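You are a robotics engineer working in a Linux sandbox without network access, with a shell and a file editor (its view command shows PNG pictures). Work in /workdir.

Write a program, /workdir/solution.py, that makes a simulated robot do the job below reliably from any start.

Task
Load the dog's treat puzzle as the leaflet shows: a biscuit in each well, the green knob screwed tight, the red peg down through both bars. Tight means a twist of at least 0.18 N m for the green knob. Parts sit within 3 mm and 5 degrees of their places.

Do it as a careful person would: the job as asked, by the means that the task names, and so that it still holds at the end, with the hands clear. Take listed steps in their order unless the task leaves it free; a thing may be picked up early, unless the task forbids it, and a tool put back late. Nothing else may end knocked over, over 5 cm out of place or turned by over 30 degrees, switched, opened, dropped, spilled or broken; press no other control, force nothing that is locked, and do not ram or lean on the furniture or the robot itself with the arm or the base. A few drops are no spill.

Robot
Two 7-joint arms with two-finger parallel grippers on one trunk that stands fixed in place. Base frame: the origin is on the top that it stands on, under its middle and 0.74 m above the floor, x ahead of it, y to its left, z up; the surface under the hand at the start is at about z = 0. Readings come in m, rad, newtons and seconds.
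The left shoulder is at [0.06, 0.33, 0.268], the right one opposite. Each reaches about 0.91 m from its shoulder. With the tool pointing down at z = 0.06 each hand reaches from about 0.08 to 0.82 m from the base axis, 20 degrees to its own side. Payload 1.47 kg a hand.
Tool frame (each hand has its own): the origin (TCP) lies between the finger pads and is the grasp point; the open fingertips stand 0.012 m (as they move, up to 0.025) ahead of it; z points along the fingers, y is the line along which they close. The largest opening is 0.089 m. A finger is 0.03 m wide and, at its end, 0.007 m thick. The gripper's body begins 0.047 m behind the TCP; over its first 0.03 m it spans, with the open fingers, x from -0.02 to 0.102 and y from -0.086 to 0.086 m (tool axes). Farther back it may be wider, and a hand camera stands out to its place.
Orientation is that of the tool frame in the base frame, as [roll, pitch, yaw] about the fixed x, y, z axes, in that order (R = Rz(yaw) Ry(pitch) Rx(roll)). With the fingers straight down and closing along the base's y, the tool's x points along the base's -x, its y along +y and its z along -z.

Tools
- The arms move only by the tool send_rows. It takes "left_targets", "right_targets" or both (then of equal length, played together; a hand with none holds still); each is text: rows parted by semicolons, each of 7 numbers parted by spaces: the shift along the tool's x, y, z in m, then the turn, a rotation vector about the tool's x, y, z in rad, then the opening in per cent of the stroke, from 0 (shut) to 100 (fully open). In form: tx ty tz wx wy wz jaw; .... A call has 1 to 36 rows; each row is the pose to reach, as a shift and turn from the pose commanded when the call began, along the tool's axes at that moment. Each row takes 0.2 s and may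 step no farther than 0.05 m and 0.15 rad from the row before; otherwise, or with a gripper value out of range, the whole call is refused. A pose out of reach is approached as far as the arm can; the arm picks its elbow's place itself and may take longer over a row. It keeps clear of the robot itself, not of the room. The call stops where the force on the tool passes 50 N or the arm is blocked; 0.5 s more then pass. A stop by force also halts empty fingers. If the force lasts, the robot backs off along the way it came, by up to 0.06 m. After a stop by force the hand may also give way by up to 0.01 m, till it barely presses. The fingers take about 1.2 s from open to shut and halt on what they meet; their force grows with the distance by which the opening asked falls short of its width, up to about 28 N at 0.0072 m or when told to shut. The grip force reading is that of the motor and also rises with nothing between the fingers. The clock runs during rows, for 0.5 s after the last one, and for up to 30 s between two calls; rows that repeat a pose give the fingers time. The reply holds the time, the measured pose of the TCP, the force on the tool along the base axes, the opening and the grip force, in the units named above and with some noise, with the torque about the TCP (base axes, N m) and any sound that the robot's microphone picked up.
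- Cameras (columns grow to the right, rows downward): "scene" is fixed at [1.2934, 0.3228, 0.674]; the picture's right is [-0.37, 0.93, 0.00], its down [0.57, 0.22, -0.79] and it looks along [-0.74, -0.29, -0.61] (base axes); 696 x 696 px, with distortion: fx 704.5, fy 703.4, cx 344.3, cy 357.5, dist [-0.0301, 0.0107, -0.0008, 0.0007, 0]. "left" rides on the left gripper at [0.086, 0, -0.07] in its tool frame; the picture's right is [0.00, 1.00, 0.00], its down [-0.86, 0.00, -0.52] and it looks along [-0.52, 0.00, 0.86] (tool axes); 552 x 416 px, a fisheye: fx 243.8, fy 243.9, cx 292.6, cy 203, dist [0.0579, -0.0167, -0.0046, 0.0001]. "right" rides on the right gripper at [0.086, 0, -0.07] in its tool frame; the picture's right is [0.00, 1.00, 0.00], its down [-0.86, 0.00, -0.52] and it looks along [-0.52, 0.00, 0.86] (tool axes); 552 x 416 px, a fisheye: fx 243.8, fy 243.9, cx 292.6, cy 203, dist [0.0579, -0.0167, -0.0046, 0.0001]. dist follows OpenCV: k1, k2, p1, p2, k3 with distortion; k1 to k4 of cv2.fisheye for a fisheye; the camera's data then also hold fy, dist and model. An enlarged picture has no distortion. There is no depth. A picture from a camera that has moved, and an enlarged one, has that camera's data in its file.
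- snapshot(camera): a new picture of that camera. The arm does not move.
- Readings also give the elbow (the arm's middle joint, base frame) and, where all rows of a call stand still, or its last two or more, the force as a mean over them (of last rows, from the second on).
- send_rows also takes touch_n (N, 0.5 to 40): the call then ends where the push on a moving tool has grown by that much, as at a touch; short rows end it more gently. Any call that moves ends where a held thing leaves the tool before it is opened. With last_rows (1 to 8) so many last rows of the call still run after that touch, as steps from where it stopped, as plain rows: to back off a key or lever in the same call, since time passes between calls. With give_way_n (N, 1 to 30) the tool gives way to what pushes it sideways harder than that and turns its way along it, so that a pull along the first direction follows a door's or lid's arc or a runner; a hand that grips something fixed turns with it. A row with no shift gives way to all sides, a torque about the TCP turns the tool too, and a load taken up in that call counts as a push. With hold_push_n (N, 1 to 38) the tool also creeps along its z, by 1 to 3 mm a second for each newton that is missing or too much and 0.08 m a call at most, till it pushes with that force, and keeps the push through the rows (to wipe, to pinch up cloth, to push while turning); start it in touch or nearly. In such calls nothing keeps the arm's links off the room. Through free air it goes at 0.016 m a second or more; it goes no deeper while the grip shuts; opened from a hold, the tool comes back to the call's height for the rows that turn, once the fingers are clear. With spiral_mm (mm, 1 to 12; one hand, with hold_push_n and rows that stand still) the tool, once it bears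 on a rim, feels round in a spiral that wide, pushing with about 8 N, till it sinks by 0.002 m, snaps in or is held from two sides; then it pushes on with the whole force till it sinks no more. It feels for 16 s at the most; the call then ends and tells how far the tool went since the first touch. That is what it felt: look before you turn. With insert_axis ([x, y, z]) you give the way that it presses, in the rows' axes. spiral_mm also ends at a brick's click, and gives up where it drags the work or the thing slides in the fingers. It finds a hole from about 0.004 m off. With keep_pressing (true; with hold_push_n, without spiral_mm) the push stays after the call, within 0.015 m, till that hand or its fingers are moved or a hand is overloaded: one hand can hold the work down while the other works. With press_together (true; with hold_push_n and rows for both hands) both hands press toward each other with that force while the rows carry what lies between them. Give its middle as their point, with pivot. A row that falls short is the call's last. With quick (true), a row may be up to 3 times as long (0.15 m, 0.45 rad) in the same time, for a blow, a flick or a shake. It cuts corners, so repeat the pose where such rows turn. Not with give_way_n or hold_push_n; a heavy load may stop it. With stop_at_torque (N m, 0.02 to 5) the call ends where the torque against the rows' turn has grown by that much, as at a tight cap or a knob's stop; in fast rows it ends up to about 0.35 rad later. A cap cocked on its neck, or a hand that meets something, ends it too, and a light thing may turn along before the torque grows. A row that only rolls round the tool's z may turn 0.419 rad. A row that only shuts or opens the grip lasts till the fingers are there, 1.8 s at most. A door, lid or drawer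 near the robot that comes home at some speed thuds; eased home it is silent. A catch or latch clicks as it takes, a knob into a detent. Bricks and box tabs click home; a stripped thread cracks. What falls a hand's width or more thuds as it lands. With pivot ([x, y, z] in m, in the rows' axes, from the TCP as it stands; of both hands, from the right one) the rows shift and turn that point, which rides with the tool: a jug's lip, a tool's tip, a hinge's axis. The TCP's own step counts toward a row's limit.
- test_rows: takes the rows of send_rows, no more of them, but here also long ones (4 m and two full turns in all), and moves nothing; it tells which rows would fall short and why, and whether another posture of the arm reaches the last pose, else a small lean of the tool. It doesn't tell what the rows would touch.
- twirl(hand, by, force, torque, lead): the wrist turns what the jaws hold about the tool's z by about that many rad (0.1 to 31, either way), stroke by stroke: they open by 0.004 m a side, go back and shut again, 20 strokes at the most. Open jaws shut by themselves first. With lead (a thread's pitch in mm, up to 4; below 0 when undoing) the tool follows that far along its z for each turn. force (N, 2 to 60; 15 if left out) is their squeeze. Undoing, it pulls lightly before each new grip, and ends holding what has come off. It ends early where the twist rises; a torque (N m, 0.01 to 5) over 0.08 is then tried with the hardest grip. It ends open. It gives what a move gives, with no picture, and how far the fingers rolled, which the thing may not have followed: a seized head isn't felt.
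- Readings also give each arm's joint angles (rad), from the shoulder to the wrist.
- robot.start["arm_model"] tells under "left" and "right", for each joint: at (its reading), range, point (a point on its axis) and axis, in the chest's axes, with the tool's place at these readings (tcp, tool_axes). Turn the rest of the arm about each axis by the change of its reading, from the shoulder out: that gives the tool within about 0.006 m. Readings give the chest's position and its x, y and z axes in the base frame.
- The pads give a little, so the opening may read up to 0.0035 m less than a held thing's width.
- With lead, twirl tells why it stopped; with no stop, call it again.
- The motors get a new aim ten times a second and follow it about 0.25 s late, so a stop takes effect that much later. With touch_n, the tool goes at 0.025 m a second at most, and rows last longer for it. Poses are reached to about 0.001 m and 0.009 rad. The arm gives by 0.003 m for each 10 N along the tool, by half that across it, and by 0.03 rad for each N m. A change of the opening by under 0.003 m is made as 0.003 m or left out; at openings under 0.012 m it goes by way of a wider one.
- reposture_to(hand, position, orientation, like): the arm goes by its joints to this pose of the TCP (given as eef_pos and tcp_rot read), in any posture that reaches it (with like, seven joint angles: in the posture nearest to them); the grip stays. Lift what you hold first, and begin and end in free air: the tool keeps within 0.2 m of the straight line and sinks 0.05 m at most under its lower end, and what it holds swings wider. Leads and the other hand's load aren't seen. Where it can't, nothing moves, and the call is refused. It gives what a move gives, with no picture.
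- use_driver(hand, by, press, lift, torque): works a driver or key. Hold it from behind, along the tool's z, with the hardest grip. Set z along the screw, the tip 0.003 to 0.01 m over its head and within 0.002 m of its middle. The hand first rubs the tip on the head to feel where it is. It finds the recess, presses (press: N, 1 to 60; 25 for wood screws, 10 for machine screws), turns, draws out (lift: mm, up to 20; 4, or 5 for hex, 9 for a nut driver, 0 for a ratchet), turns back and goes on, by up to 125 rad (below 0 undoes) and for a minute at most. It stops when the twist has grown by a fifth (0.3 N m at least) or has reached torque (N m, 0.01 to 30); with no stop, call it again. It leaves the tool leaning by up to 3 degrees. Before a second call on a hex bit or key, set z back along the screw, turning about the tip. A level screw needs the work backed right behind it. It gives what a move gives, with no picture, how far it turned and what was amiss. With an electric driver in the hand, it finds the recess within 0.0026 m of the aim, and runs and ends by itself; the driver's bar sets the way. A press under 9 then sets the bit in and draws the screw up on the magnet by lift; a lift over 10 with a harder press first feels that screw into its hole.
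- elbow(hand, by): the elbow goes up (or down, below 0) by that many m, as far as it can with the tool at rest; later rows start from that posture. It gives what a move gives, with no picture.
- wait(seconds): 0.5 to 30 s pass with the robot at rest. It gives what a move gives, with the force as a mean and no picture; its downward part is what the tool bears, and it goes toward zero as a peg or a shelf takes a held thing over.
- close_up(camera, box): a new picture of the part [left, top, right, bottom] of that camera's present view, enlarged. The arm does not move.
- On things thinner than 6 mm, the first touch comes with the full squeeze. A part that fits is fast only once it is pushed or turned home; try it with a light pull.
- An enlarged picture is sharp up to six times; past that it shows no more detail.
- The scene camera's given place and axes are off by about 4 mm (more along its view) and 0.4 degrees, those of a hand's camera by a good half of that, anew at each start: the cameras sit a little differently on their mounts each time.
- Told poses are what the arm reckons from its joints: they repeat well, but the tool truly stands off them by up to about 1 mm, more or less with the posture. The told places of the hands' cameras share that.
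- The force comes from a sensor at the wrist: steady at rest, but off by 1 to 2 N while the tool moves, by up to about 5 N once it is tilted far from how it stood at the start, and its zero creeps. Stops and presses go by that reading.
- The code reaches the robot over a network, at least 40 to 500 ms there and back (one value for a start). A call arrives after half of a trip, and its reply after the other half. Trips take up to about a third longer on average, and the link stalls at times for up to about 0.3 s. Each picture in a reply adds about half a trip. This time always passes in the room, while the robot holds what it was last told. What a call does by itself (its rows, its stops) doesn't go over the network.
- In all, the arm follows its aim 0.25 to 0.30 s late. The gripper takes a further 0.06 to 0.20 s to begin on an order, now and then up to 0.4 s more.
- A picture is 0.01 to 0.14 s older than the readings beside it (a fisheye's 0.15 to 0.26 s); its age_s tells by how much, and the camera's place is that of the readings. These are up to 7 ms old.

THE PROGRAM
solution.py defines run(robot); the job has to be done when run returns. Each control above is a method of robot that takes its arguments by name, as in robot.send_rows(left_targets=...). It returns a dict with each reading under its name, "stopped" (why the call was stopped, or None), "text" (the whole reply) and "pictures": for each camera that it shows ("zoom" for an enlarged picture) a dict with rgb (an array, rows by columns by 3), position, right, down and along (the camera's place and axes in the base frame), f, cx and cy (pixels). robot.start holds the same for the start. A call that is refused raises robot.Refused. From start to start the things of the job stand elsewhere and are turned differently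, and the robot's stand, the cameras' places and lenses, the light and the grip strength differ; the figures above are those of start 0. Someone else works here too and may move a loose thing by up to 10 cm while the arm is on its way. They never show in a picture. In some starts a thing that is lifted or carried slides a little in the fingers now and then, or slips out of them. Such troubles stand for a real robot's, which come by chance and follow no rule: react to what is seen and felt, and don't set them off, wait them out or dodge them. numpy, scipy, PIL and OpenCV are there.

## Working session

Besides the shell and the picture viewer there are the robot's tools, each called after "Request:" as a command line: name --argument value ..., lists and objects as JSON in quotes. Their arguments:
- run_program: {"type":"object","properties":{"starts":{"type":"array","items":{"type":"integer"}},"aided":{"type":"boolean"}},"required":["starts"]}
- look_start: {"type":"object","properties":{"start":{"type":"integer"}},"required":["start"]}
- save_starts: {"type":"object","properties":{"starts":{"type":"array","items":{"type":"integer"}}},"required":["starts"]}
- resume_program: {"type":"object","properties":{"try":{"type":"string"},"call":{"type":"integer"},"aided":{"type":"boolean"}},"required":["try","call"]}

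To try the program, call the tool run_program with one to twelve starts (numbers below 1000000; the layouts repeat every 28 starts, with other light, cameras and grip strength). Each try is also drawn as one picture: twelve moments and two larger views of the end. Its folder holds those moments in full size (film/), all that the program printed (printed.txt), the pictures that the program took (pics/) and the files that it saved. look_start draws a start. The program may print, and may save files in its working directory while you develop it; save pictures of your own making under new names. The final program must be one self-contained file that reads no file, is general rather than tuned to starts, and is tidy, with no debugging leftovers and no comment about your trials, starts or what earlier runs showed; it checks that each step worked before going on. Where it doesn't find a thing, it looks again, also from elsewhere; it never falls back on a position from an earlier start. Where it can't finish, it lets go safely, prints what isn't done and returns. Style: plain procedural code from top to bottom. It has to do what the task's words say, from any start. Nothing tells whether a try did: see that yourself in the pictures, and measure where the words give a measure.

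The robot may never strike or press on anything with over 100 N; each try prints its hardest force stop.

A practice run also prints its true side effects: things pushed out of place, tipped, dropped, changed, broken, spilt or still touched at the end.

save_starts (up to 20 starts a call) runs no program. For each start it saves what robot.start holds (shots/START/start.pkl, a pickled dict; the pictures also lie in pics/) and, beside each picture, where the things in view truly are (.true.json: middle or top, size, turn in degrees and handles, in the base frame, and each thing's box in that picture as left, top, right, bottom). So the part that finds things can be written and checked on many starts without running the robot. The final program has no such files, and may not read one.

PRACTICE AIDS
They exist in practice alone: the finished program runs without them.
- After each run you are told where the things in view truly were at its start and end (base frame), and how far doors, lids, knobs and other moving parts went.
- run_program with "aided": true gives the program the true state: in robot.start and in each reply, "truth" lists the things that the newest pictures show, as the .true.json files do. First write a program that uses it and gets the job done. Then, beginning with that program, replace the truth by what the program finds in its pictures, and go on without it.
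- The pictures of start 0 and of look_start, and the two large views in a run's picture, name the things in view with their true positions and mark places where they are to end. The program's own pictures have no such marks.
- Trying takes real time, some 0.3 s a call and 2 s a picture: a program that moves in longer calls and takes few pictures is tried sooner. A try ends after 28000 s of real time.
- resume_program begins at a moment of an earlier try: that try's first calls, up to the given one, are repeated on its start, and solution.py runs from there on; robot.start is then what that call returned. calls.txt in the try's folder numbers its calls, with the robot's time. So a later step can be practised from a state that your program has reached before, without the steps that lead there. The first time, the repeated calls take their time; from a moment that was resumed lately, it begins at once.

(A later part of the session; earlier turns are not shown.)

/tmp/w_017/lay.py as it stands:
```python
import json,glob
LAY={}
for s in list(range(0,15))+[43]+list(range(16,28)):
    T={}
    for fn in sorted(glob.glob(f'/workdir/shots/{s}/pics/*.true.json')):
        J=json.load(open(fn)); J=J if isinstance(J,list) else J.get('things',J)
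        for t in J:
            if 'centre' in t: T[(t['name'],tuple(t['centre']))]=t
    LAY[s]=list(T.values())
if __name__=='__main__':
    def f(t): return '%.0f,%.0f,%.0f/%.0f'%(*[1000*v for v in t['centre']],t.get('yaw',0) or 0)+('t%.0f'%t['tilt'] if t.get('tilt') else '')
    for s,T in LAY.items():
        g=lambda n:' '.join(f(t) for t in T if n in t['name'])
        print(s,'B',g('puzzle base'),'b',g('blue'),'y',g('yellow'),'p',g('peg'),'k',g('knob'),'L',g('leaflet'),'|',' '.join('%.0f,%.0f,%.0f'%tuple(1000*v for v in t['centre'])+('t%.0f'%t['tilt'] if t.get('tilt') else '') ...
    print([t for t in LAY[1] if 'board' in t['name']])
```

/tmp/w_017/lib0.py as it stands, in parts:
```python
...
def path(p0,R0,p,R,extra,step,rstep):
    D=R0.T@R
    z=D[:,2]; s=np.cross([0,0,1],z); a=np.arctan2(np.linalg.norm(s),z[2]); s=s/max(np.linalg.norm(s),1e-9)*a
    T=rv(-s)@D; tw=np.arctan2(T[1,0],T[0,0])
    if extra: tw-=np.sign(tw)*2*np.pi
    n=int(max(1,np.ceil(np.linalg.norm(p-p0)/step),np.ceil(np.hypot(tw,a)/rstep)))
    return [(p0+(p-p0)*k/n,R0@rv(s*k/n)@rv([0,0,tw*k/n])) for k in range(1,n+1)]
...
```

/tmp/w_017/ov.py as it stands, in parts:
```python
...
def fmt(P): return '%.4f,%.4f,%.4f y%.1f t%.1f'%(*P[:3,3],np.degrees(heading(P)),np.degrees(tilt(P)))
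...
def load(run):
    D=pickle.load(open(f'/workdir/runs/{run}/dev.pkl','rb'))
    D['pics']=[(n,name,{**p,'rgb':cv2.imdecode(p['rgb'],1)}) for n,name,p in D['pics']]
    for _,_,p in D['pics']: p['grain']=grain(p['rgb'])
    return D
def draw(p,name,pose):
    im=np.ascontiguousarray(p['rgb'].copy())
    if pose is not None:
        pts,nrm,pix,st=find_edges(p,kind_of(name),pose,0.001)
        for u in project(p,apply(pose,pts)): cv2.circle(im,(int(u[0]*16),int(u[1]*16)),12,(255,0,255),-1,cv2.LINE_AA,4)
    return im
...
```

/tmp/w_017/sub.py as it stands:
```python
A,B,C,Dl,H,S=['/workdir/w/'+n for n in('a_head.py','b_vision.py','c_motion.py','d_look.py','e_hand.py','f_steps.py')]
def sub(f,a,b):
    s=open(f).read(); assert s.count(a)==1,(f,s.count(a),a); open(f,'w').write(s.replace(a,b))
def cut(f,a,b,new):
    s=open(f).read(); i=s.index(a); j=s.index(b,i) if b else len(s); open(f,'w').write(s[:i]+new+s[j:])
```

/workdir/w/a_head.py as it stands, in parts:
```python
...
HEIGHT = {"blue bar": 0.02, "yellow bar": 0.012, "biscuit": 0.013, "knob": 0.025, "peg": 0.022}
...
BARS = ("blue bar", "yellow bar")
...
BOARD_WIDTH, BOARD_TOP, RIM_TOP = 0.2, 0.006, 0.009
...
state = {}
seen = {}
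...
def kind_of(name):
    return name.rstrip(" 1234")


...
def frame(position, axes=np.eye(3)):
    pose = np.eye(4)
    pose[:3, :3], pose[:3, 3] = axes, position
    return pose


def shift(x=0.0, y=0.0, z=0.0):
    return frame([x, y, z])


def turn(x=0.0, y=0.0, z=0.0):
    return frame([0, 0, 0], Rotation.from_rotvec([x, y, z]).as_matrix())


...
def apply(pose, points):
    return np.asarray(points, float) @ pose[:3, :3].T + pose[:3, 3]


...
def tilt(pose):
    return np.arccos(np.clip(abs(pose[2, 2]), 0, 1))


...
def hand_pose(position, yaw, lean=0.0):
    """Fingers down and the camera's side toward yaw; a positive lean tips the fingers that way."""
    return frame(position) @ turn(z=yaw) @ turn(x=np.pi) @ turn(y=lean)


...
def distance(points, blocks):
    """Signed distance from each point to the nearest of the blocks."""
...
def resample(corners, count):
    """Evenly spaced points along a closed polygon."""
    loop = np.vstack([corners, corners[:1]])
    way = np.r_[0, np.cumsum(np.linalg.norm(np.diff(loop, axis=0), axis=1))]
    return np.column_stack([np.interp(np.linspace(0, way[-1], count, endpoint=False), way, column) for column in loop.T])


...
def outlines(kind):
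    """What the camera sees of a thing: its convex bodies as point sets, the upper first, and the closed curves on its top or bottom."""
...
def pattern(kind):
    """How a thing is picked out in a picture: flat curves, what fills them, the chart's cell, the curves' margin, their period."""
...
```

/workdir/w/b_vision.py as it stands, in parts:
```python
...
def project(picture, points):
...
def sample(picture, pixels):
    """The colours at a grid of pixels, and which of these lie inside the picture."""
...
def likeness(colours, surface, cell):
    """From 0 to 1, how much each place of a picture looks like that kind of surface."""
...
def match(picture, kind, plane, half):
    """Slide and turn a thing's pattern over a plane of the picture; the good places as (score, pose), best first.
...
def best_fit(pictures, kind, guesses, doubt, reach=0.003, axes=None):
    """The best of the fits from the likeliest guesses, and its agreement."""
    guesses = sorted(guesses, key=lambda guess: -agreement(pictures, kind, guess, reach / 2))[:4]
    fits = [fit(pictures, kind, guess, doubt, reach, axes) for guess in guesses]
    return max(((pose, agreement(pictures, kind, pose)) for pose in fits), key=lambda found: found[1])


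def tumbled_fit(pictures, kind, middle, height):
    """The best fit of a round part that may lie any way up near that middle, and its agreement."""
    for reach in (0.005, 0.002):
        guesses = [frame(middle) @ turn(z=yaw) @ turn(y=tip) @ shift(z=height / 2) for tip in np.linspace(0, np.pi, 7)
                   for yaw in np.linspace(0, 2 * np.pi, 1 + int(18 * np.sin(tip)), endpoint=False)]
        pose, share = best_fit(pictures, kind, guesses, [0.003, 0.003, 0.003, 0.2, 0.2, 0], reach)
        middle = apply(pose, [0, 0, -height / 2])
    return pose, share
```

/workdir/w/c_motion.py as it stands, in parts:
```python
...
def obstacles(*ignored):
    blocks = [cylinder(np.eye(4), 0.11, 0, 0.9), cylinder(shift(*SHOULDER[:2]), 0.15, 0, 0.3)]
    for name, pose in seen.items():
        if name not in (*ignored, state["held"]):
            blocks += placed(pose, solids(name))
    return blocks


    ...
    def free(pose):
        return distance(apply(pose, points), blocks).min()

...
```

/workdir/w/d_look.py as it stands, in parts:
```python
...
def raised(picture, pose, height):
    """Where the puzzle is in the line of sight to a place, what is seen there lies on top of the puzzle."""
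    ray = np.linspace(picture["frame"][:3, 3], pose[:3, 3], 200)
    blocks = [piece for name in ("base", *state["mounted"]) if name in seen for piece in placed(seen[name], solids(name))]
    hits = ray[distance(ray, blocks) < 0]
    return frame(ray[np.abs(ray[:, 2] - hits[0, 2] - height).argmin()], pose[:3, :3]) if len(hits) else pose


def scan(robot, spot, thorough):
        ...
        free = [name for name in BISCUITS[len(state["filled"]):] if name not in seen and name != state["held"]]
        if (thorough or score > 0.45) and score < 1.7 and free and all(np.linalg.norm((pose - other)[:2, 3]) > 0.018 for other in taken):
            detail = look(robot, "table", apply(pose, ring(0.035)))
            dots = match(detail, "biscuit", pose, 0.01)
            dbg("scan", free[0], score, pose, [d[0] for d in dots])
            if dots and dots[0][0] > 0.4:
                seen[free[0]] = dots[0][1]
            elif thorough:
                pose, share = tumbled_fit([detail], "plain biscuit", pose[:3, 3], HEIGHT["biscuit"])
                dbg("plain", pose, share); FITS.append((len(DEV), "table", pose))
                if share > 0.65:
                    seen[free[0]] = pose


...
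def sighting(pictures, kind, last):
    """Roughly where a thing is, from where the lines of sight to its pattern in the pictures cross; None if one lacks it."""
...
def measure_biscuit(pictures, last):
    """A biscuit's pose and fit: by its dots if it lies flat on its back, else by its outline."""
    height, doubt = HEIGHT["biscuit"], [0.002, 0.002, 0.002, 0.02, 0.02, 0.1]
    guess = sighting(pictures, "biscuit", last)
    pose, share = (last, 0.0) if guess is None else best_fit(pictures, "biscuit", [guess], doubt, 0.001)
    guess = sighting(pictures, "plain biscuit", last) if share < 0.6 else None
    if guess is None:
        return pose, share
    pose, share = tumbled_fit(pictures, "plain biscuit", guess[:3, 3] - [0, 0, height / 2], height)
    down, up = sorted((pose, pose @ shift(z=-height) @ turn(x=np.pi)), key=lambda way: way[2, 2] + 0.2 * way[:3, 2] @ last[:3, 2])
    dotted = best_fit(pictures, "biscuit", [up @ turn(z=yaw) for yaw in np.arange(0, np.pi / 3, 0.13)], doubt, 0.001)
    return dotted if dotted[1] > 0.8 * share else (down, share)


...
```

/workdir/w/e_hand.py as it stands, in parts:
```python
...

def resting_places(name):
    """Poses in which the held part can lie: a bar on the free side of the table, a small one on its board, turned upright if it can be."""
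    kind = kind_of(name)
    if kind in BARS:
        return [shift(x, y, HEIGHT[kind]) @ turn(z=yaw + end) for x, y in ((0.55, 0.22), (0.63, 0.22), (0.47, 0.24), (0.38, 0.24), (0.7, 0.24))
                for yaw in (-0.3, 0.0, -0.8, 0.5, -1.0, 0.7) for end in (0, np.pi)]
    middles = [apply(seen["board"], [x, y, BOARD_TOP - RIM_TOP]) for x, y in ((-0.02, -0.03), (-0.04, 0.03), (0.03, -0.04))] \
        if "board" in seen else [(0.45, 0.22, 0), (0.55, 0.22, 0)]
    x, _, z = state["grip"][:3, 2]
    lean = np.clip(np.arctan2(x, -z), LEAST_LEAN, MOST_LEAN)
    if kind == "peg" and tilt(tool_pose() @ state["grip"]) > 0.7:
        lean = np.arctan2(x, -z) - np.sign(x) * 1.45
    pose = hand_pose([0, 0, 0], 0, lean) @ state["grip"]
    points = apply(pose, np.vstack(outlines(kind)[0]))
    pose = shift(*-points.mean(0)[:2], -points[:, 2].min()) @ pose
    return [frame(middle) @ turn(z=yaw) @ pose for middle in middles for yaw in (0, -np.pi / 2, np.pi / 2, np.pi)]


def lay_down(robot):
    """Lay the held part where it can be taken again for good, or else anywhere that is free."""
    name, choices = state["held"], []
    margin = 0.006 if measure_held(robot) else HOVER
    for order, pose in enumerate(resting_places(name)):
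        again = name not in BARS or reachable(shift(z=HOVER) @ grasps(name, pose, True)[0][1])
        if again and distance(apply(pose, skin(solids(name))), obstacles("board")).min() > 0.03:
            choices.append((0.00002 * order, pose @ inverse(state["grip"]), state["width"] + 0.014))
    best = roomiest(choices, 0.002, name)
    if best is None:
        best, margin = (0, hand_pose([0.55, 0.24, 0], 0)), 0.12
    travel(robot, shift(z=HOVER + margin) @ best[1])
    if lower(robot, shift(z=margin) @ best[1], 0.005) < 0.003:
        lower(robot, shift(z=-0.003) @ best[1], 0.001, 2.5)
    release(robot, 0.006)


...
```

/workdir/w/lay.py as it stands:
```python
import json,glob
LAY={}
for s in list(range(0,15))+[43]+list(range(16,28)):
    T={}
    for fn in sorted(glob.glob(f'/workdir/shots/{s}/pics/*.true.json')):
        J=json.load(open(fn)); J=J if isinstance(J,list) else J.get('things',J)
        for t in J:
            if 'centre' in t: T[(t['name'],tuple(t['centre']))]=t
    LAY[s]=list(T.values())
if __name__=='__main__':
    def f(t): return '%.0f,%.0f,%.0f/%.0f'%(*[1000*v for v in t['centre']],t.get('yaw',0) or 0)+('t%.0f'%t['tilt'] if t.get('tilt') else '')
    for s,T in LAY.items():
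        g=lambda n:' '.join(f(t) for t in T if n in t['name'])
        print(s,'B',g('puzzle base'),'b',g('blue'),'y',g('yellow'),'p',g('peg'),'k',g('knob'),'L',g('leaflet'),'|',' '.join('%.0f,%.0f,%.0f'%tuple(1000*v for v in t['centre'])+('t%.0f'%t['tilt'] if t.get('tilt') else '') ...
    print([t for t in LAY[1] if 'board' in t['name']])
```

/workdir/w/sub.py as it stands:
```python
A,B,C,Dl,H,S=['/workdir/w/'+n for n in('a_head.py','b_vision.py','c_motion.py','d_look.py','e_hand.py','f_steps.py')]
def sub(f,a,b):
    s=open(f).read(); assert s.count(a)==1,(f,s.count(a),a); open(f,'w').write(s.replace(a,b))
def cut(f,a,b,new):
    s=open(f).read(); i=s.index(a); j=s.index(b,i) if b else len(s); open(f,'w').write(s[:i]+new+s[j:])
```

```bash
cd /workdir; for s in 13 20 22 23 24 27; do echo == $s; grep -E "locate|TRUTH|plain|GOT|TROUBLE" runs/022_start$s/log.txt | cut -c1-130 | awk 'NR<=22'; done
```

```text
== 13
[51] locate knob 0.3090,-0.0364,0.0315 y-0.3 t0.7 0.8739
[64] TRUTH knob [([0.673, 0.223, 0.013], 180)]
[72] locate knob 0.6723,0.2226,0.0003 y-0.3 t1.4 0.7955
[95] locate knob 0.5654,0.2436,0.0001 y-0.3 t1.3 0.7197
[118] locate knob 0.5616,0.2416,0.0004 y-0.3 t0.9 0.7803
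[141] locate knob 0.5639,0.2385,0.0004 y-0.3 t1.6 0.7115
[164] locate knob 0.5623,0.2359,0.0009 y-0.3 t0.7 0.7955
[187] locate knob 0.5650,0.2403,0.0001 y-0.3 t1.4 0.7576
[204] TROUBLE the fingers cannot get at the knob
[211] locate biscuit 1 0.6704,0.1511,0.0134 y-8.0 t0.6 0.8310
[219] TROUBLE the arm stopped: stopped in row 19 (left hand): the arm was blocked; the commanded pose is now the measured one
[235] locate biscuit 1 0.5631,0.2397,0.0385 y-0.1 t0.2 0.8088
[242] GOT biscuit 1
[252] TRUTH biscuit 1 [([0.55, 0.24, 0.032], 0), ([0.173, -0.047, 0.007], 0), ([0.144, 0.116, 0.007], 0), ([0.37, 0.02, 0.013], 0)
== 20
[50] locate knob 0.3457,-0.0401,0.0327 y-0.3 t0.9 0.8750
[63] TRUTH knob [([0.687, 0.22, 0.013], 180)]
[71] locate knob 0.6868,0.2208,0.0004 y-0.3 t0.4 0.8485
[93] locate knob 0.2869,0.0558,0.0241 y-179.8 t87.6 0.5589
[115] locate knob 0.2780,0.0569,0.0069 y-0.3 t1.1 0.8409
[137] locate knob 0.2865,0.0587,0.0249 y0.2 t88.7 0.5349
[159] locate knob 0.2759,0.0580,0.0073 y-0.3 t1.2 0.7803
[181] locate knob 0.2814,0.0531,0.0239 y159.3 t89.6 0.6054
[195] TROUBLE the fingers cannot get at the knob
[203] locate biscuit 1 0.3708,0.0195,0.0203 y-29.8 t0.7 0.8169
[211] TROUBLE the arm stopped: stopped in row 16 (left hand): the held thing left the tool; the commanded pose is now the measured
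[231] plain 0.4929,-0.0912,0.0317 y67.4 t55.8 0.5059
[238] plain 0.6150,0.1563,0.0115 y-0.0 t0.9 0.9444
[244] measure plain biscuit [['0.87', '0.76'], ['0.92', '0.63']]
[244] locate biscuit 1 0.6146,0.1571,0.0003 y0.0 t3.4 0.7778
[267] measure plain biscuit [['0.95'], ['0.97']]
[267] locate biscuit 1 0.5645,0.2394,0.0007 y0.0 t1.1 1.0000
[290] measure plain biscuit [['0.97'], ['0.94']]
[290] locate biscuit 1 0.5653,0.2401,0.0006 y0.0 t1.2 1.0000
[313] measure plain biscuit [['0.97'], ['0.95']]
[313] locate biscuit 1 0.5649,0.2398,0.0001 y0.0 t3.0 0.8472
[336] measure plain biscuit [['0.96'], ['0.98']]
== 22
[46] locate knob 0.3440,-0.0396,0.0310 y-0.3 t0.5 0.9086
[59] TRUTH knob [([0.7, 0.219, 0.017], 90)]
[67] locate knob 0.6867,0.2211,0.0175 y-9.4 t89.9 0.8288
[90] locate knob 0.5606,0.2409,0.0262 y-0.3 t1.0 0.8417
[97] GOT knob
[108] TRUTH knob [([0.551, 0.241, 0.013], 0)]
[114] locate biscuit 1 0.3693,0.0805,0.0195 y-30.2 t0.7 0.8310
[127] TRUTH biscuit 1 [([0.702, 0.246, 0.012], 97), ([0.169, -0.118, 0.007], 0), ([0.237, 0.046, 0.013], 0), ([0.37, 0.02, 0.013],
[151] plain 0.4930,-0.0991,0.0300 y-40.1 t23.2 0.4982
[158] plain 0.7057,0.2482,0.0079 y-143.0 t43.6 0.5080
[159] plain 0.6213,0.3756,0.0195 y114.2 t68.6 0.5983
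[160] plain 0.6923,0.0919,0.0138 y-22.3 t57.5 0.3360
[163] plain 0.7099,-0.0566,0.0253 y90.1 t57.4 0.6250
[164] plain 0.7251,-0.0014,0.0200 y178.5 t86.0 0.4023
[165] plain 0.7187,0.0191,0.0301 y-125.6 t56.2 0.3822
[166] plain 0.7215,0.0538,0.0272 y-94.5 t88.6 0.4310
[167] plain 0.5219,-0.0018,0.0606 y-36.0 t31.2 0.8472
[173] measure plain biscuit [['0.32'], ['0.36']]
[173] locate biscuit 1 0.5148,-0.0006,0.0532 y49.8 t6.4 0.4943
[182] measure plain biscuit [['0.34'], ['0.30']]
[182] locate biscuit 1 0.5133,-0.0009,0.0524 y-130.0 t4.5 0.4398
[214] plain 0.4916,-0.0909,0.0163 y-67.3 t63.5 0.5140
== 23
[45] locate knob 0.2772,0.0245,0.0316 y-0.3 t0.5 0.7982
[58] TRUTH knob []
[66] locate knob 0.6719,0.2176,0.0006 y-0.3 t0.8 0.7955
[88] locate knob 0.2632,0.0612,0.0246 y-174.1 t86.5 0.6592
[109] locate knob 0.2779,0.0561,0.0317 y-0.3 t0.6 0.7347
[116] GOT knob
[124] TRUTH knob [([0.279, 0.062, 0.019], 0)]
[130] locate biscuit 1 0.3700,0.0193,0.0193 y-30.7 t0.8 0.7958
[138] TROUBLE the arm stopped: stopped in row 20 (left hand): the arm was blocked; the commanded pose is now the measured one
[152] locate biscuit 1 0.3495,-0.0103,0.0193 y9.1 t0.7 0.8239
[159] GOT biscuit 1
[167] TRUTH biscuit 1 [([0.286, -0.197, 0.007], 0), ([0.144, -0.137, 0.007], 0), ([0.358, -0.181, 0.007], 0), ([0.348, -0.008, 0.0
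== 24
[41] locate knob 0.3452,-0.0406,0.0317 y-0.3 t0.8 0.9228
[54] TRUTH knob [([0.699, 0.224, 0.017], 90)]
[62] locate knob 0.6871,0.2211,0.0173 y9.8 t89.9 0.8106
[85] locate knob 0.5583,0.2421,0.0259 y-0.3 t0.7 0.8056
[92] GOT knob
[103] TRUTH knob [([0.55, 0.24, 0.013], 0)]
[109] locate biscuit 1 0.3701,0.0196,0.0191 y-29.9 t0.5 0.8169
[122] TRUTH biscuit 1 [([0.154, 0.109, 0.007], 0), ([0.171, -0.046, 0.007], 0), ([0.264, 0.088, 0.013], 0), ([0.703, 0.235, 0.012]
[144] plain 0.4466,-0.0806,0.0180 y-0.4 t67.2 0.3338
[149] plain 0.7103,0.2241,0.0204 y-22.5 t60.7 0.5853
[150] plain 0.5076,-0.0189,0.0670 y159.4 t17.4 0.6775
[156] measure plain biscuit [[], ['0.31']]
[156] locate biscuit 1 0.5076,-0.0189,0.0670 y159.4 t17.4 0.0000
[178] plain 0.4495,-0.0814,0.0118 y-0.1 t61.2 0.4422
[186] plain 0.5122,-0.0225,0.0657 y-40.0 t31.7 0.8288
[192] measure plain biscuit [['0.38'], []]
[192] locate biscuit 1 0.5122,-0.0225,0.0657 y-40.0 t31.7 0.0000
[214] plain 0.4599,-0.0800,0.0194 y-179.0 t86.0 0.3052
[219] plain 0.7102,0.2214,0.0235 y-22.9 t64.2 0.5886
[220] plain 0.5126,-0.0227,0.0671 y-40.0 t31.8 0.8428
[226] measure plain biscuit [['0.42'], []]
[226] locate biscuit 1 0.5126,-0.0227,0.0671 y-40.0 t31.8 0.0000
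== 27
[43] locate knob 0.2916,-0.0632,0.0313 y-0.3 t1.0 0.8833
[57] TRUTH knob [([0.686, 0.206, 0.013], 180)]
[67] locate knob 0.6882,0.2070,0.0003 y-0.3 t0.9 0.8409
[90] locate knob 0.5574,0.2388,0.0005 y-0.3 t0.9 0.8113
[113] locate knob 0.5590,0.2421,0.0002 y-0.3 t0.7 0.7842
[136] locate knob 0.5639,0.2434,0.0007 y-0.3 t1.0 0.7948
[159] locate knob 0.5604,0.2435,-0.0000 y-0.3 t0.9 0.7662
[182] locate knob 0.5553,0.2396,0.0002 y-0.3 t1.0 0.8182
[199] TROUBLE the fingers cannot get at the knob
[206] locate biscuit 1 0.3717,0.0195,0.0190 y-30.2 t0.8 0.8310
[215] TROUBLE it found no way there; nothing moved
[229] locate biscuit 1 0.3331,0.0489,0.0190 y-1.1 t0.8 0.8169
[236] GOT biscuit 1
[244] TRUTH biscuit 1 []
```

```bash
cd /workdir; cat > w/t13.py <<'EOF'
exec(open('/workdir/w/ov.py').read().split("if __name__")[0])
out=[]
for run,ns in (('022_start22',(158,260)),('022_start24',(149,253)),('022_start20',(238,244))):
    D=load(run)
    for n,name,p in D['pics']:
        if n in ns:
            im=p['rgb']; L=likeness(im.astype(np.float32),'brown',0.001)
            print(run,n,name,im.shape,p['f'], np.percentile(L,[5,50,95]).round(2))
            a=np.vstack([cv2.resize(im,(276,240)),cv2.resize(np.dstack([np.clip(L*100,0,255).astype(np.uint8)]*3),(276,240))])
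            out.append(a)
cv2.imwrite('w/m.png',np.hstack(out)[...,::-1])
EOF
python3 w/t13.py
```

```text
022_start22 158 table (552, 552, 3) 2059.2 [0.   0.34 0.99]
022_start22 260 table (552, 552, 3) 2059.2 [0.17 0.54 1.05]
022_start24 149 table (552, 552, 3) 2059.2 [0.34 0.48 0.68]
022_start24 253 table (552, 552, 3) 2059.2 [0.35 0.48 0.69]
022_start20 238 table (552, 552, 3) 1994.0 [0.   0.13 1.13]
022_start20 244 biscuit 1 (552, 552, 3) 1011.1 [0.   0.28 1.34]
```

View /workdir/w/m.png

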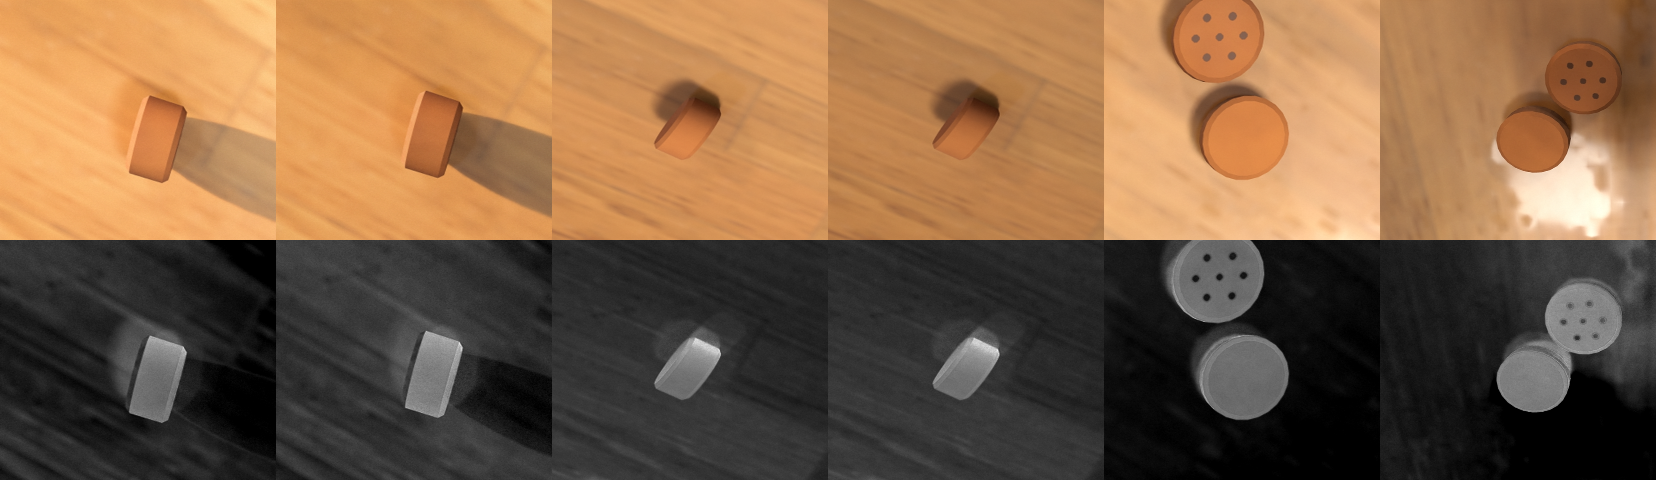

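```bash
cd /workdir; cat > /tmp/e.py <<'EOF'
import sys; sys.path.insert(0,'/workdir/w')
from sub import *
cut(B,"def tumbled_fit",None,'''def contrast(picture, kind, pose, offsets):
    """For each offset of a round part, how much more like it the picture is just inside its silhouette than just outside."""
    points = apply(pose, np.vstack(outlines(kind)[0]))
    rim = resample(points[cv2.convexHull(project(picture, points).astype(np.float32), returnPoints=False)[:, 0]], 36)
    middle = rim.mean(0)
    inner, outer = (sample(picture, project(picture, middle + scale * (rim - middle) + offsets[:, None]))[0] for scale in (0.85, 1.15))
    return (likeness(inner, pattern(kind)[1], 1) - likeness(outer, pattern(kind)[1], 1)).mean(1)


def tumbled_fit(pictures, kind, middle, height):
    """The best fit of a round part that may lie any way up near that middle, and its agreement; one picture tells no depth."""
    steps, depth = np.linspace(-0.009, 0.009, 10), len(pictures) - 1
    offsets = np.stack(np.meshgrid(steps, steps, np.unique(steps[::3] * depth / 2)), -1).reshape(-1, 3)
    guesses = []
    for tip in np.linspace(0, np.pi, 9):
        for yaw in np.linspace(0, 2 * np.pi, 1 + int(23 * np.sin(tip)), endpoint=False):
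            pose = frame(middle) @ turn(z=yaw) @ turn(y=tip) @ shift(z=height / 2)
            scores = sum(contrast(picture, kind, pose, offsets) for picture in pictures)
            guesses.append((scores.max(), frame(offsets[scores.argmax()]) @ pose))
    guesses = [pose for _, pose in sorted(guesses, key=lambda guess: -guess[0])[:6]]
    doubt = [0.003, 0.003, 0.003 * depth, 0.2, 0.2, 0.2]
    pose, share = best_fit(pictures, kind, guesses, doubt, 0.003, np.eye(4))
    reverse = best_fit(pictures, kind, [pose @ shift(z=-height) @ turn(x=np.pi)], doubt, 0.003, np.eye(4))
    return max((pose, share), reverse, key=lambda found: found[1])
''')
EOF
python3 /tmp/e.py
cat > w/t13.py <<'EOF'
exec(open('/workdir/w/ov.py').read().split("if __name__")[0])
out=[]
def show(p,kind,pose,txt):
    im=draw(p,kind,pose); im=cv2.copyMakeBorder(im,0,552-im.shape[0],0,552-im.shape[1],0); cv2.putText(im,txt,(5,40),0,1.2,(255,255,255),2); out.append(cv2.resize(im,(270,270),interpolation=cv2.INTER_AREA))
for run in ('022_start22','022_start24','022_start20'):
    D=load(run); P={n:(name,p) for n,name,p in D['pics']}
    for n,name,pose in D['fits']:
        if name=='table' and n<230 or (name=='table' and run[-1]=='0'):
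            p=P[n][1]; 
            st,sn,rd=pickle.loads(D['snap'][n-1]); state.update(st); seen.clear(); seen.update(sn)
            c=p['frame'][:3,3]; 
            m=apply(pose,[0,0,-0.0065]); ray=m-c; g=frame(c+ray*(0.016-c[2])/ray[2])
            ms=match(p,'plain biscuit',g,0.02)
            if not ms: print(run,n,'nomatch'); continue
            g=raised(p,ms[0][1],0.013)
            t=time.time(); q,s=tumbled_fit([p],'plain biscuit',g[:3,3]-[0,0,0.004],0.013)
            con=contrast(p,'plain biscuit',q,np.zeros((1,3)))[0]
            print(run,n,fmt(q),'%.2f con %.2f m %.2f %.1fs'%(s,con,ms[0][0],time.time()-t))
            if s>0.5: show(p,'plain biscuit',q,'%d %.2f'%(n,s))
        if name=='knob' and 0.9<tilt(pose) and n in P and n-3 in P:
            pics=[P[n-3][1],P[n][1]]; g=sighting(pics,'knob',pose)
            t=time.time(); q,s=tumbled_fit(pics,'knob',g[:3,3],0.025)
            print(run,n,'knob',fmt(q),q[:3,2].round(2),'was',pose[:3,2].round(2),'%.2f %.1fs'%(s,time.time()-t)); show(pics[1],'knob',q,'%d %.2f'%(n,s))
while len(out)%6: out.append(out[0]*0)
cv2.imwrite('w/m.png',np.vstack([np.hstack(out[i:i+6]) for i in range(0,len(out),6)])[...,::-1])
EOF
python3 w/t13.py
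```

```text
022_start22 67 knob 0.6867,0.2211,0.0175 y79.8 t89.9 [-0.99  0.16 -0.  ] was [-0.99  0.16 -0.  ] 0.83 2.3s
022_start22 70 knob 0.7071,0.2138,0.0187 y-76.7 t84.8 [ 0.88 -0.47  0.09] was [-0.99  0.16 -0.  ] 0.55 2.2s
022_start22 151 nomatch
022_start22 158 0.7078,0.2477,0.0120 y8.5 t83.2 0.97 con 0.50 m 0.59 0.6s
022_start22 159 0.6192,0.3843,0.0074 y88.0 t41.4 0.56 con 0.29 m 0.35 0.6s
022_start22 160 nomatch
022_start22 163 0.7124,-0.0542,0.0120 y48.6 t79.3 0.62 con 0.64 m 0.61 0.6s
022_start22 164 0.7266,0.0006,0.0145 y-4.9 t65.9 0.38 con 0.61 m 0.51 0.6s
022_start22 165 nomatch
022_start22 166 0.7170,0.0642,0.0095 y-27.4 t66.2 0.31 con 0.35 m 0.44 0.6s
022_start22 167 0.5139,0.0018,0.0416 y-36.4 t25.8 0.64 con 0.35 m 0.39 0.6s
022_start22 214 nomatch
022_start22 217 0.7124,-0.0505,0.0095 y3.8 t76.1 0.54 con 0.93 m 0.60 0.6s
022_start22 218 nomatch
022_start22 219 0.7136,0.0002,0.0120 y-127.7 t82.5 0.39 con 0.64 m 0.58 0.6s
022_start22 220 0.7179,0.0642,0.0074 y-14.0 t68.5 0.33 con 0.23 m 0.45 0.6s
022_start22 221 0.5194,0.0004,0.0519 y16.7 t46.3 0.72 con 0.36 m 0.38 0.6s
022_start24 62 knob 0.6871,0.2211,0.0174 y-79.4 t90.0 [-0.98 -0.18 -0.  ] was [-0.98 -0.18 -0.  ] 0.82 2.1s
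022_start24 65 knob 0.6869,0.2209,0.0163 y98.4 t89.9 [-0.98 -0.18 -0.  ] was [-0.98 -0.17 -0.  ] 0.94 2.1s
022_start24 144 0.4476,-0.0719,0.0120 y-9.3 t77.8 0.64 con 0.13 m 0.38 0.6s
022_start24 149 0.6960,0.2365,0.0120 y175.6 t87.2 0.97 con 0.84 m 0.50 0.6s
022_start24 150 0.5041,-0.0204,0.0526 y43.5 t26.9 0.73 con 0.30 m 0.36 0.6s
022_start24 178 0.4483,-0.0731,0.0120 y-33.6 t78.8 0.61 con 0.12 m 0.37 0.6s
022_start24 186 0.5042,-0.0207,0.0524 y-48.4 t28.4 0.66 con 0.45 m 0.46 0.6s
022_start24 214 0.4482,-0.0720,0.0095 y2.4 t77.5 0.65 con 0.17 m 0.38 0.6s
022_start24 219 0.6961,0.2358,0.0126 y139.6 t87.4 0.97 con 0.80 m 0.46 0.6s
022_start24 220 0.5041,-0.0210,0.0527 y-45.3 t29.7 0.64 con 0.43 m 0.45 0.6s
022_start20 93 knob 0.2755,0.0530,0.0342 y-45.6 t19.3 [ 0.17 -0.28  0.94] was [ 1.    0.01 -0.04] 0.54 2.2s
022_start20 96 knob 0.2629,0.0559,0.0234 y-66.6 t89.5 [-1.   -0.02 -0.01] was [ 1.    0.   -0.04] 0.83 2.1s
022_start20 137 knob 0.2622,0.0586,0.0248 y89.8 t90.0 [-1.  0. -0.] was [1.   0.01 0.02] 0.78 2.1s
022_start20 140 knob 0.2749,0.0561,0.0346 y-62.6 t17.6 [ 0.18 -0.24  0.95] was [1.   0.03 0.02] 0.61 2.1s
022_start20 181 knob 0.2602,0.0579,0.0241 y88.6 t89.5 [-1.   -0.   -0.01] was [ 0.92 -0.38 -0.01] 0.85 2.1s
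022_start20 184 knob 0.2602,0.0578,0.0235 y-69.9 t89.7 [-1. -0. -0.] was [ 0.91 -0.41 -0.01] 0.85 2.1s
022_start20 231 nomatch
022_start20 238 0.6172,0.1567,0.0166 y18.5 t14.8 0.92 con 0.95 m 0.87 0.6s
```

View /workdir/w/m.png

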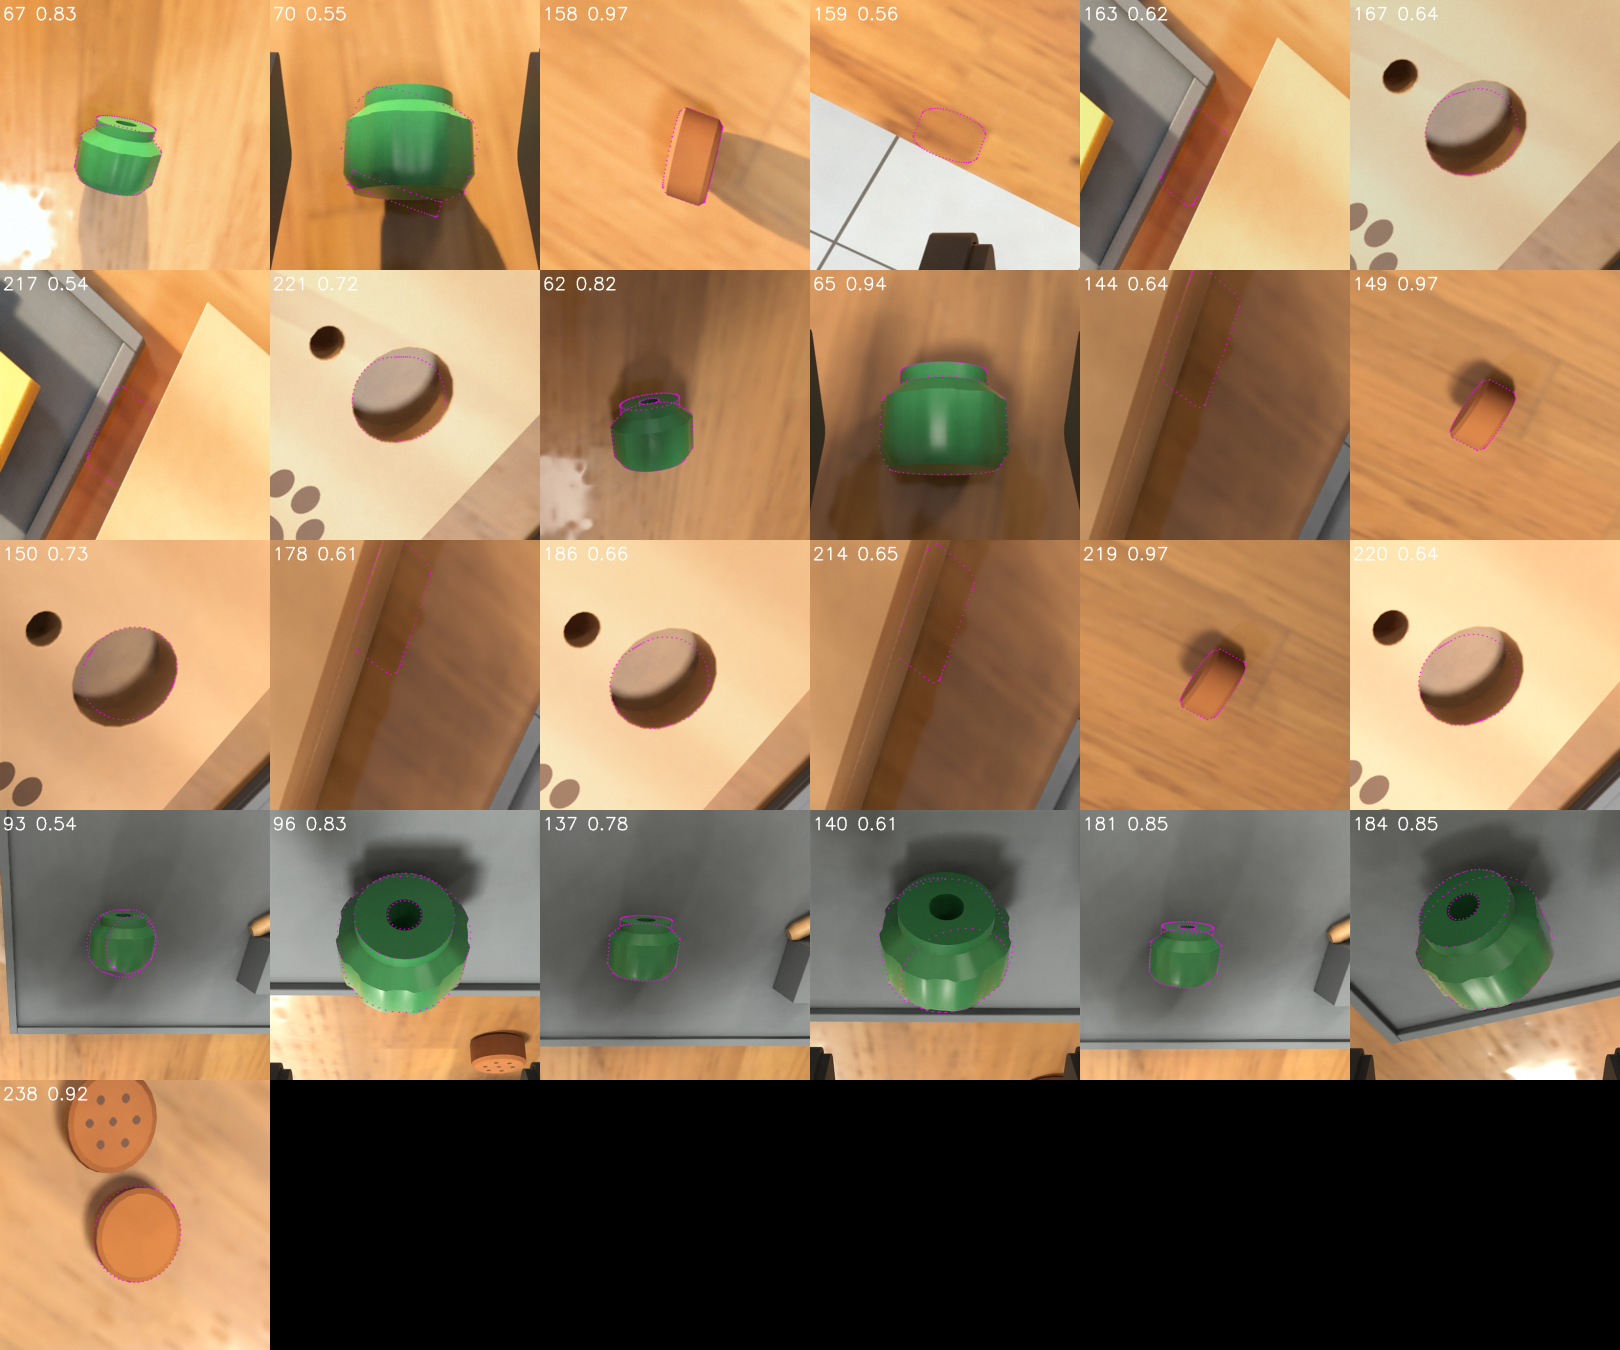

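```bash
cd /workdir; cat > /tmp/e.py <<'EOF'
import sys; sys.path.insert(0,'/workdir/w')
from sub import *
cut(B,"    guesses = [pose for _, pose in sorted(guesses, key=lambda guess: -guess[0])[:6]]",None,'''    guesses = [pose for _, pose in sorted(guesses, key=lambda guess: -guess[0])]
    doubt = [0.003, 0.003, 0.003 * depth, 0.2, 0.2, 0.2]
    fits = [best_fit(pictures, kind, group, doubt, 0.003, np.eye(4))
            for group in (guesses[:4], guesses[4:], [guess for guess in guesses if tilt(guess) > 1.5])]
    fits.append(best_fit(pictures, kind, [pose @ shift(z=-height) @ turn(x=np.pi) for pose, _ in fits], doubt, 0.003, np.eye(4)))
    return max(fits, key=lambda found: found[1])
''')
EOF
python3 /tmp/e.py; python3 w/t13.py | grep -v nomatch
```

```text
022_start22 67 knob 0.6867,0.2211,0.0175 y79.8 t89.9 [-0.99  0.16 -0.  ] was [-0.99  0.16 -0.  ] 0.83 10.4s
022_start22 70 knob 0.6864,0.2210,0.0165 y-62.4 t89.5 [-0.99  0.16 -0.01] was [-0.99  0.16 -0.  ] 0.83 10.0s
022_start22 158 0.7078,0.2477,0.0120 y8.8 t83.2 0.97 con 0.50 m 0.59 2.5s
022_start22 159 0.6183,0.3940,0.0137 y73.1 t75.8 0.61 con 0.30 m 0.35 2.6s
022_start22 163 0.7124,-0.0542,0.0120 y48.6 t79.3 0.62 con 0.64 m 0.61 2.6s
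022_start22 164 0.7143,-0.0047,0.0120 y-38.2 t79.6 0.46 con 0.44 m 0.51 2.6s
022_start22 166 0.7323,0.0640,0.0120 y-27.6 t79.7 0.49 con 0.38 m 0.44 2.7s
022_start22 167 0.5192,-0.0049,0.0539 y-91.4 t43.3 0.75 con 0.34 m 0.39 2.7s
022_start22 217 0.7124,-0.0505,0.0095 y3.8 t76.1 0.54 con 0.93 m 0.60 2.7s
022_start22 219 0.7151,-0.0029,0.0184 y-148.1 t41.7 0.52 con 0.42 m 0.58 2.7s
022_start22 220 0.7178,0.0564,0.0166 y-107.7 t53.7 0.47 con 0.25 m 0.45 2.6s
022_start22 221 0.5139,0.0016,0.0448 y-88.7 t39.8 0.73 con 0.33 m 0.38 2.7s
022_start24 62 knob 0.6871,0.2211,0.0174 y-79.4 t90.0 [-0.98 -0.18 -0.  ] was [-0.98 -0.18 -0.  ] 0.82 11.0s
022_start24 65 knob 0.6869,0.2209,0.0163 y99.5 t89.9 [-0.98 -0.17 -0.  ] was [-0.98 -0.17 -0.  ] 0.96 10.6s
022_start24 144 0.4476,-0.0719,0.0120 y-9.3 t77.8 0.64 con 0.13 m 0.38 2.8s
022_start24 149 0.6960,0.2365,0.0120 y175.6 t87.2 0.97 con 0.84 m 0.50 2.7s
022_start24 150 0.5041,-0.0204,0.0526 y43.5 t26.9 0.73 con 0.30 m 0.36 2.7s
022_start24 178 0.4483,-0.0731,0.0120 y-33.6 t78.8 0.61 con 0.12 m 0.37 2.6s
022_start24 186 0.5044,-0.0168,0.0509 y55.5 t25.0 0.70 con 0.32 m 0.46 2.7s
022_start24 214 0.4482,-0.0720,0.0095 y2.4 t77.5 0.65 con 0.17 m 0.38 2.6s
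022_start24 219 0.6961,0.2358,0.0126 y139.6 t87.4 0.97 con 0.80 m 0.46 2.5s
022_start24 220 0.4998,-0.0193,0.0396 y60.4 t23.5 0.72 con 0.30 m 0.45 2.6s
022_start20 93 knob 0.2626,0.0559,0.0236 y90.1 t89.9 [-1.   -0.01 -0.  ] was [ 1.    0.01 -0.04] 0.80 9.9s
022_start20 96 knob 0.2629,0.0559,0.0234 y-66.6 t89.5 [-1.   -0.02 -0.01] was [ 1.    0.   -0.04] 0.83 10.8s
022_start20 137 knob 0.2622,0.0586,0.0248 y89.8 t90.0 [-1.  0. -0.] was [1.   0.01 0.02] 0.78 10.8s
022_start20 140 knob 0.2620,0.0582,0.0231 y-72.0 t89.6 [-1.   -0.01 -0.01] was [1.   0.03 0.02] 0.84 10.9s
022_start20 181 knob 0.2602,0.0579,0.0241 y88.6 t89.5 [-1.   -0.   -0.01] was [ 0.92 -0.38 -0.01] 0.85 10.7s
022_start20 184 knob 0.2602,0.0578,0.0235 y88.7 t89.7 [-1.   -0.01 -0.01] was [ 0.91 -0.41 -0.01] 0.86 11.0s
022_start20 238 0.6145,0.1563,0.0074 y39.8 t13.5 0.88 con 0.95 m 0.87 2.7s
```

```bash
cd /workdir; cat > /tmp/e.py <<'EOF'
import sys; sys.path.insert(0,'/workdir/w')
from sub import *
sub(Dl,'''                pose, share = tumbled_fit([detail], "plain biscuit", pose[:3, 3], HEIGHT["biscuit"])
''','''                pose, share = tumbled_fit([detail], "plain biscuit", pose[:3, 3] - [0, 0, 0.004], HEIGHT["biscuit"])
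''')
sub(Dl,"                if share > 0.65:\n                    seen[free[0]] = pose","                if share > 0.8:\n                    seen[free[0]] = pose")
sub(Dl,"return dotted if dotted[1] > 0.8 * share else (down, share)","return dotted if dotted[1] > 0.8 * share else (down, share * (share > 0.65))")
cut(H,"def resting_places","    x, _, z = state[\"grip\"][:3, 2]",'''def resting_places(name):
    """Poses in which the held part can lie, turned upright if it can be: on its board if it is small, or on the free side of the table."""
    kind = kind_of(name)
    middles = [(x, y, 0) for y in (0.22, 0.26) for x in (0.55, 0.63, 0.47, 0.38, 0.7)]
    if kind in BARS:
        return [shift(x, y, HEIGHT[kind]) @ turn(z=yaw + end) for x, y, _ in middles
                for yaw in (-0.3, 0.0, -0.8, 0.5, -1.0, 0.7) for end in (0, np.pi)]
    if "board" in seen:
        middles[:0] = [apply(seen["board"], [x, y, BOARD_TOP - RIM_TOP]) for x, y in ((-0.02, -0.03), (-0.04, 0.03), (0.03, -0.04))]
''')
sub(H,'''        best, margin = (0, hand_pose([0.55, 0.24, 0], 0)), 0.12
''','''        spots = np.array([[x, 0.24, 0] for x in (0.55, 0.63, 0.47)])
        best, margin = (0, hand_pose(spots[distance(spots, obstacles()).argmax()], 0)), 0.12
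''')
EOF
python3 /tmp/e.py; sed -n 1,14p w/t8.py; grep -nE "held|fetch|take" runs/022_start13/log.txt | cut -c1-160 | head -5;  grep -nE "held|fetch|take" runs/022_start27/log.txt | cut -c1-160 | head -5; grep -nE "held|fetch|take" runs/022_start20/log.txt | cut -c1-160 | tail -8
```

```text
"""offline planner test on the true layouts"""
import sys
exec(''.join(open(f'/workdir/w/{n}.py').read() for n in('a_head','b_vision','c_motion','d_look','e_hand')))
from lay import LAY
import pickle,time
def dbg(*a): pass
S=pickle.load(open('/workdir/shots/1/start.pkl','rb')); note(S); lens=S['pictures']['left']
state.update(aim=tool_pose(), opening=0.04, held=None, grip=np.eye(4), filled=[], mounted=[], missed=[], lens=lens, mount=inverse(tool_pose()) @ told_frame(lens), correction=np.eye(4))
def setup(s):
    seen.clear(); k=0
    for t in LAY[s]:
        n=t['name']; c=np.array(t['centre']); Y=turn(z=np.radians(t.get('yaw') or 0))
        if 'base' in n: seen['base']=shift(c[0],c[1],0.038)@Y
        elif n in BARS: seen[n]=frame(c+[0,0,HEIGHT[n]/2])@Y
120:[72] fetch knob (np.float64(0.01680828129144724), '0.6725,0.2345,0.0311 y90.0 t34.4', 0.048, np.float64(0.04883073098599086))
131:[81] held knob 0.6951 slid [-0.24  0.5   0.  ] swung [-0.02  -0.012  0.01 ]
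149:[95] fetch knob (np.float64(0.01683263943161646), '0.5776,0.2436,0.0310 y-0.0 t34.4', 0.048, np.float64(0.05880629966996296))
160:[104] held knob 0.7619 slid [ 0.48  0.4  -0.52] swung [ 0.005  0.021 -0.002]
178:[118] fetch knob (np.float64(0.016778900405823277), '0.5737,0.2416,0.0313 y-0.0 t34.4', 0.048, np.float64(0.060297752098200576))
105:[67] fetch knob (np.float64(0.016684558702845798), '0.6941,0.2171,0.0313 y60.0 t34.4', 0.048, np.float64(0.07139987211197113))
116:[76] held knob 0.5848 slid [ 0.93  0.3  -0.16] swung [-0.004  0.037  0.003]
117:[76] held knob 0.6727 slid [-0.03  0.4   0.03] swung [-0.007 -0.017  0.007]
135:[90] fetch knob (np.float64(0.016454122837463017), '0.5690,0.2388,0.0314 y-0.0 t34.4', 0.048, np.float64(0.06324279798585454))
146:[99] held knob 0.6409 slid [ 0.83  0.26 -0.18] swung [ 0.003  0.037 -0.001]
399:[290] fetch biscuit 1 (np.float64(0.01683078404197928), '0.5720,0.2401,0.0319 y-0.0 t34.4', 0.04, np.float64(0.05639699662755266))
410:[299] held biscuit 1 0.9800 slid [ 0.29  0.08 -0.1 ] swung [-0.005  0.019  0.003]
428:[313] fetch biscuit 1 (np.float64(0.016581518247704808), '0.5609,0.2447,0.0311 y130.0 t34.4', 0.04, np.float64(0.09361719711502457))
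439:[322] held biscuit 1 0.9492 slid [0.1  0.71 0.49] swung [-0.014 -0.056  0.006]
457:[336] fetch biscuit 1 (np.float64(0.016853605938381064), '0.5734,0.2398,0.0319 y-0.0 t34.4', 0.04, np.float64(0.05600042160388659))
468:[345] held biscuit 1 0.9808 slid [-0.1   0.11 -0.84] swung [-0.007  0.021  0.004]
486:[359] fetch biscuit 1 (np.float64(0.01672473339438674), '0.5725,0.2416,0.0318 y-0.0 t34.4', 0.04, np.float64(0.057297750024920754))
497:[368] held biscuit 1 0.9800 slid [ 0.41 -0.16 -0.18] swung [-0.005  0.011  0.003]
```

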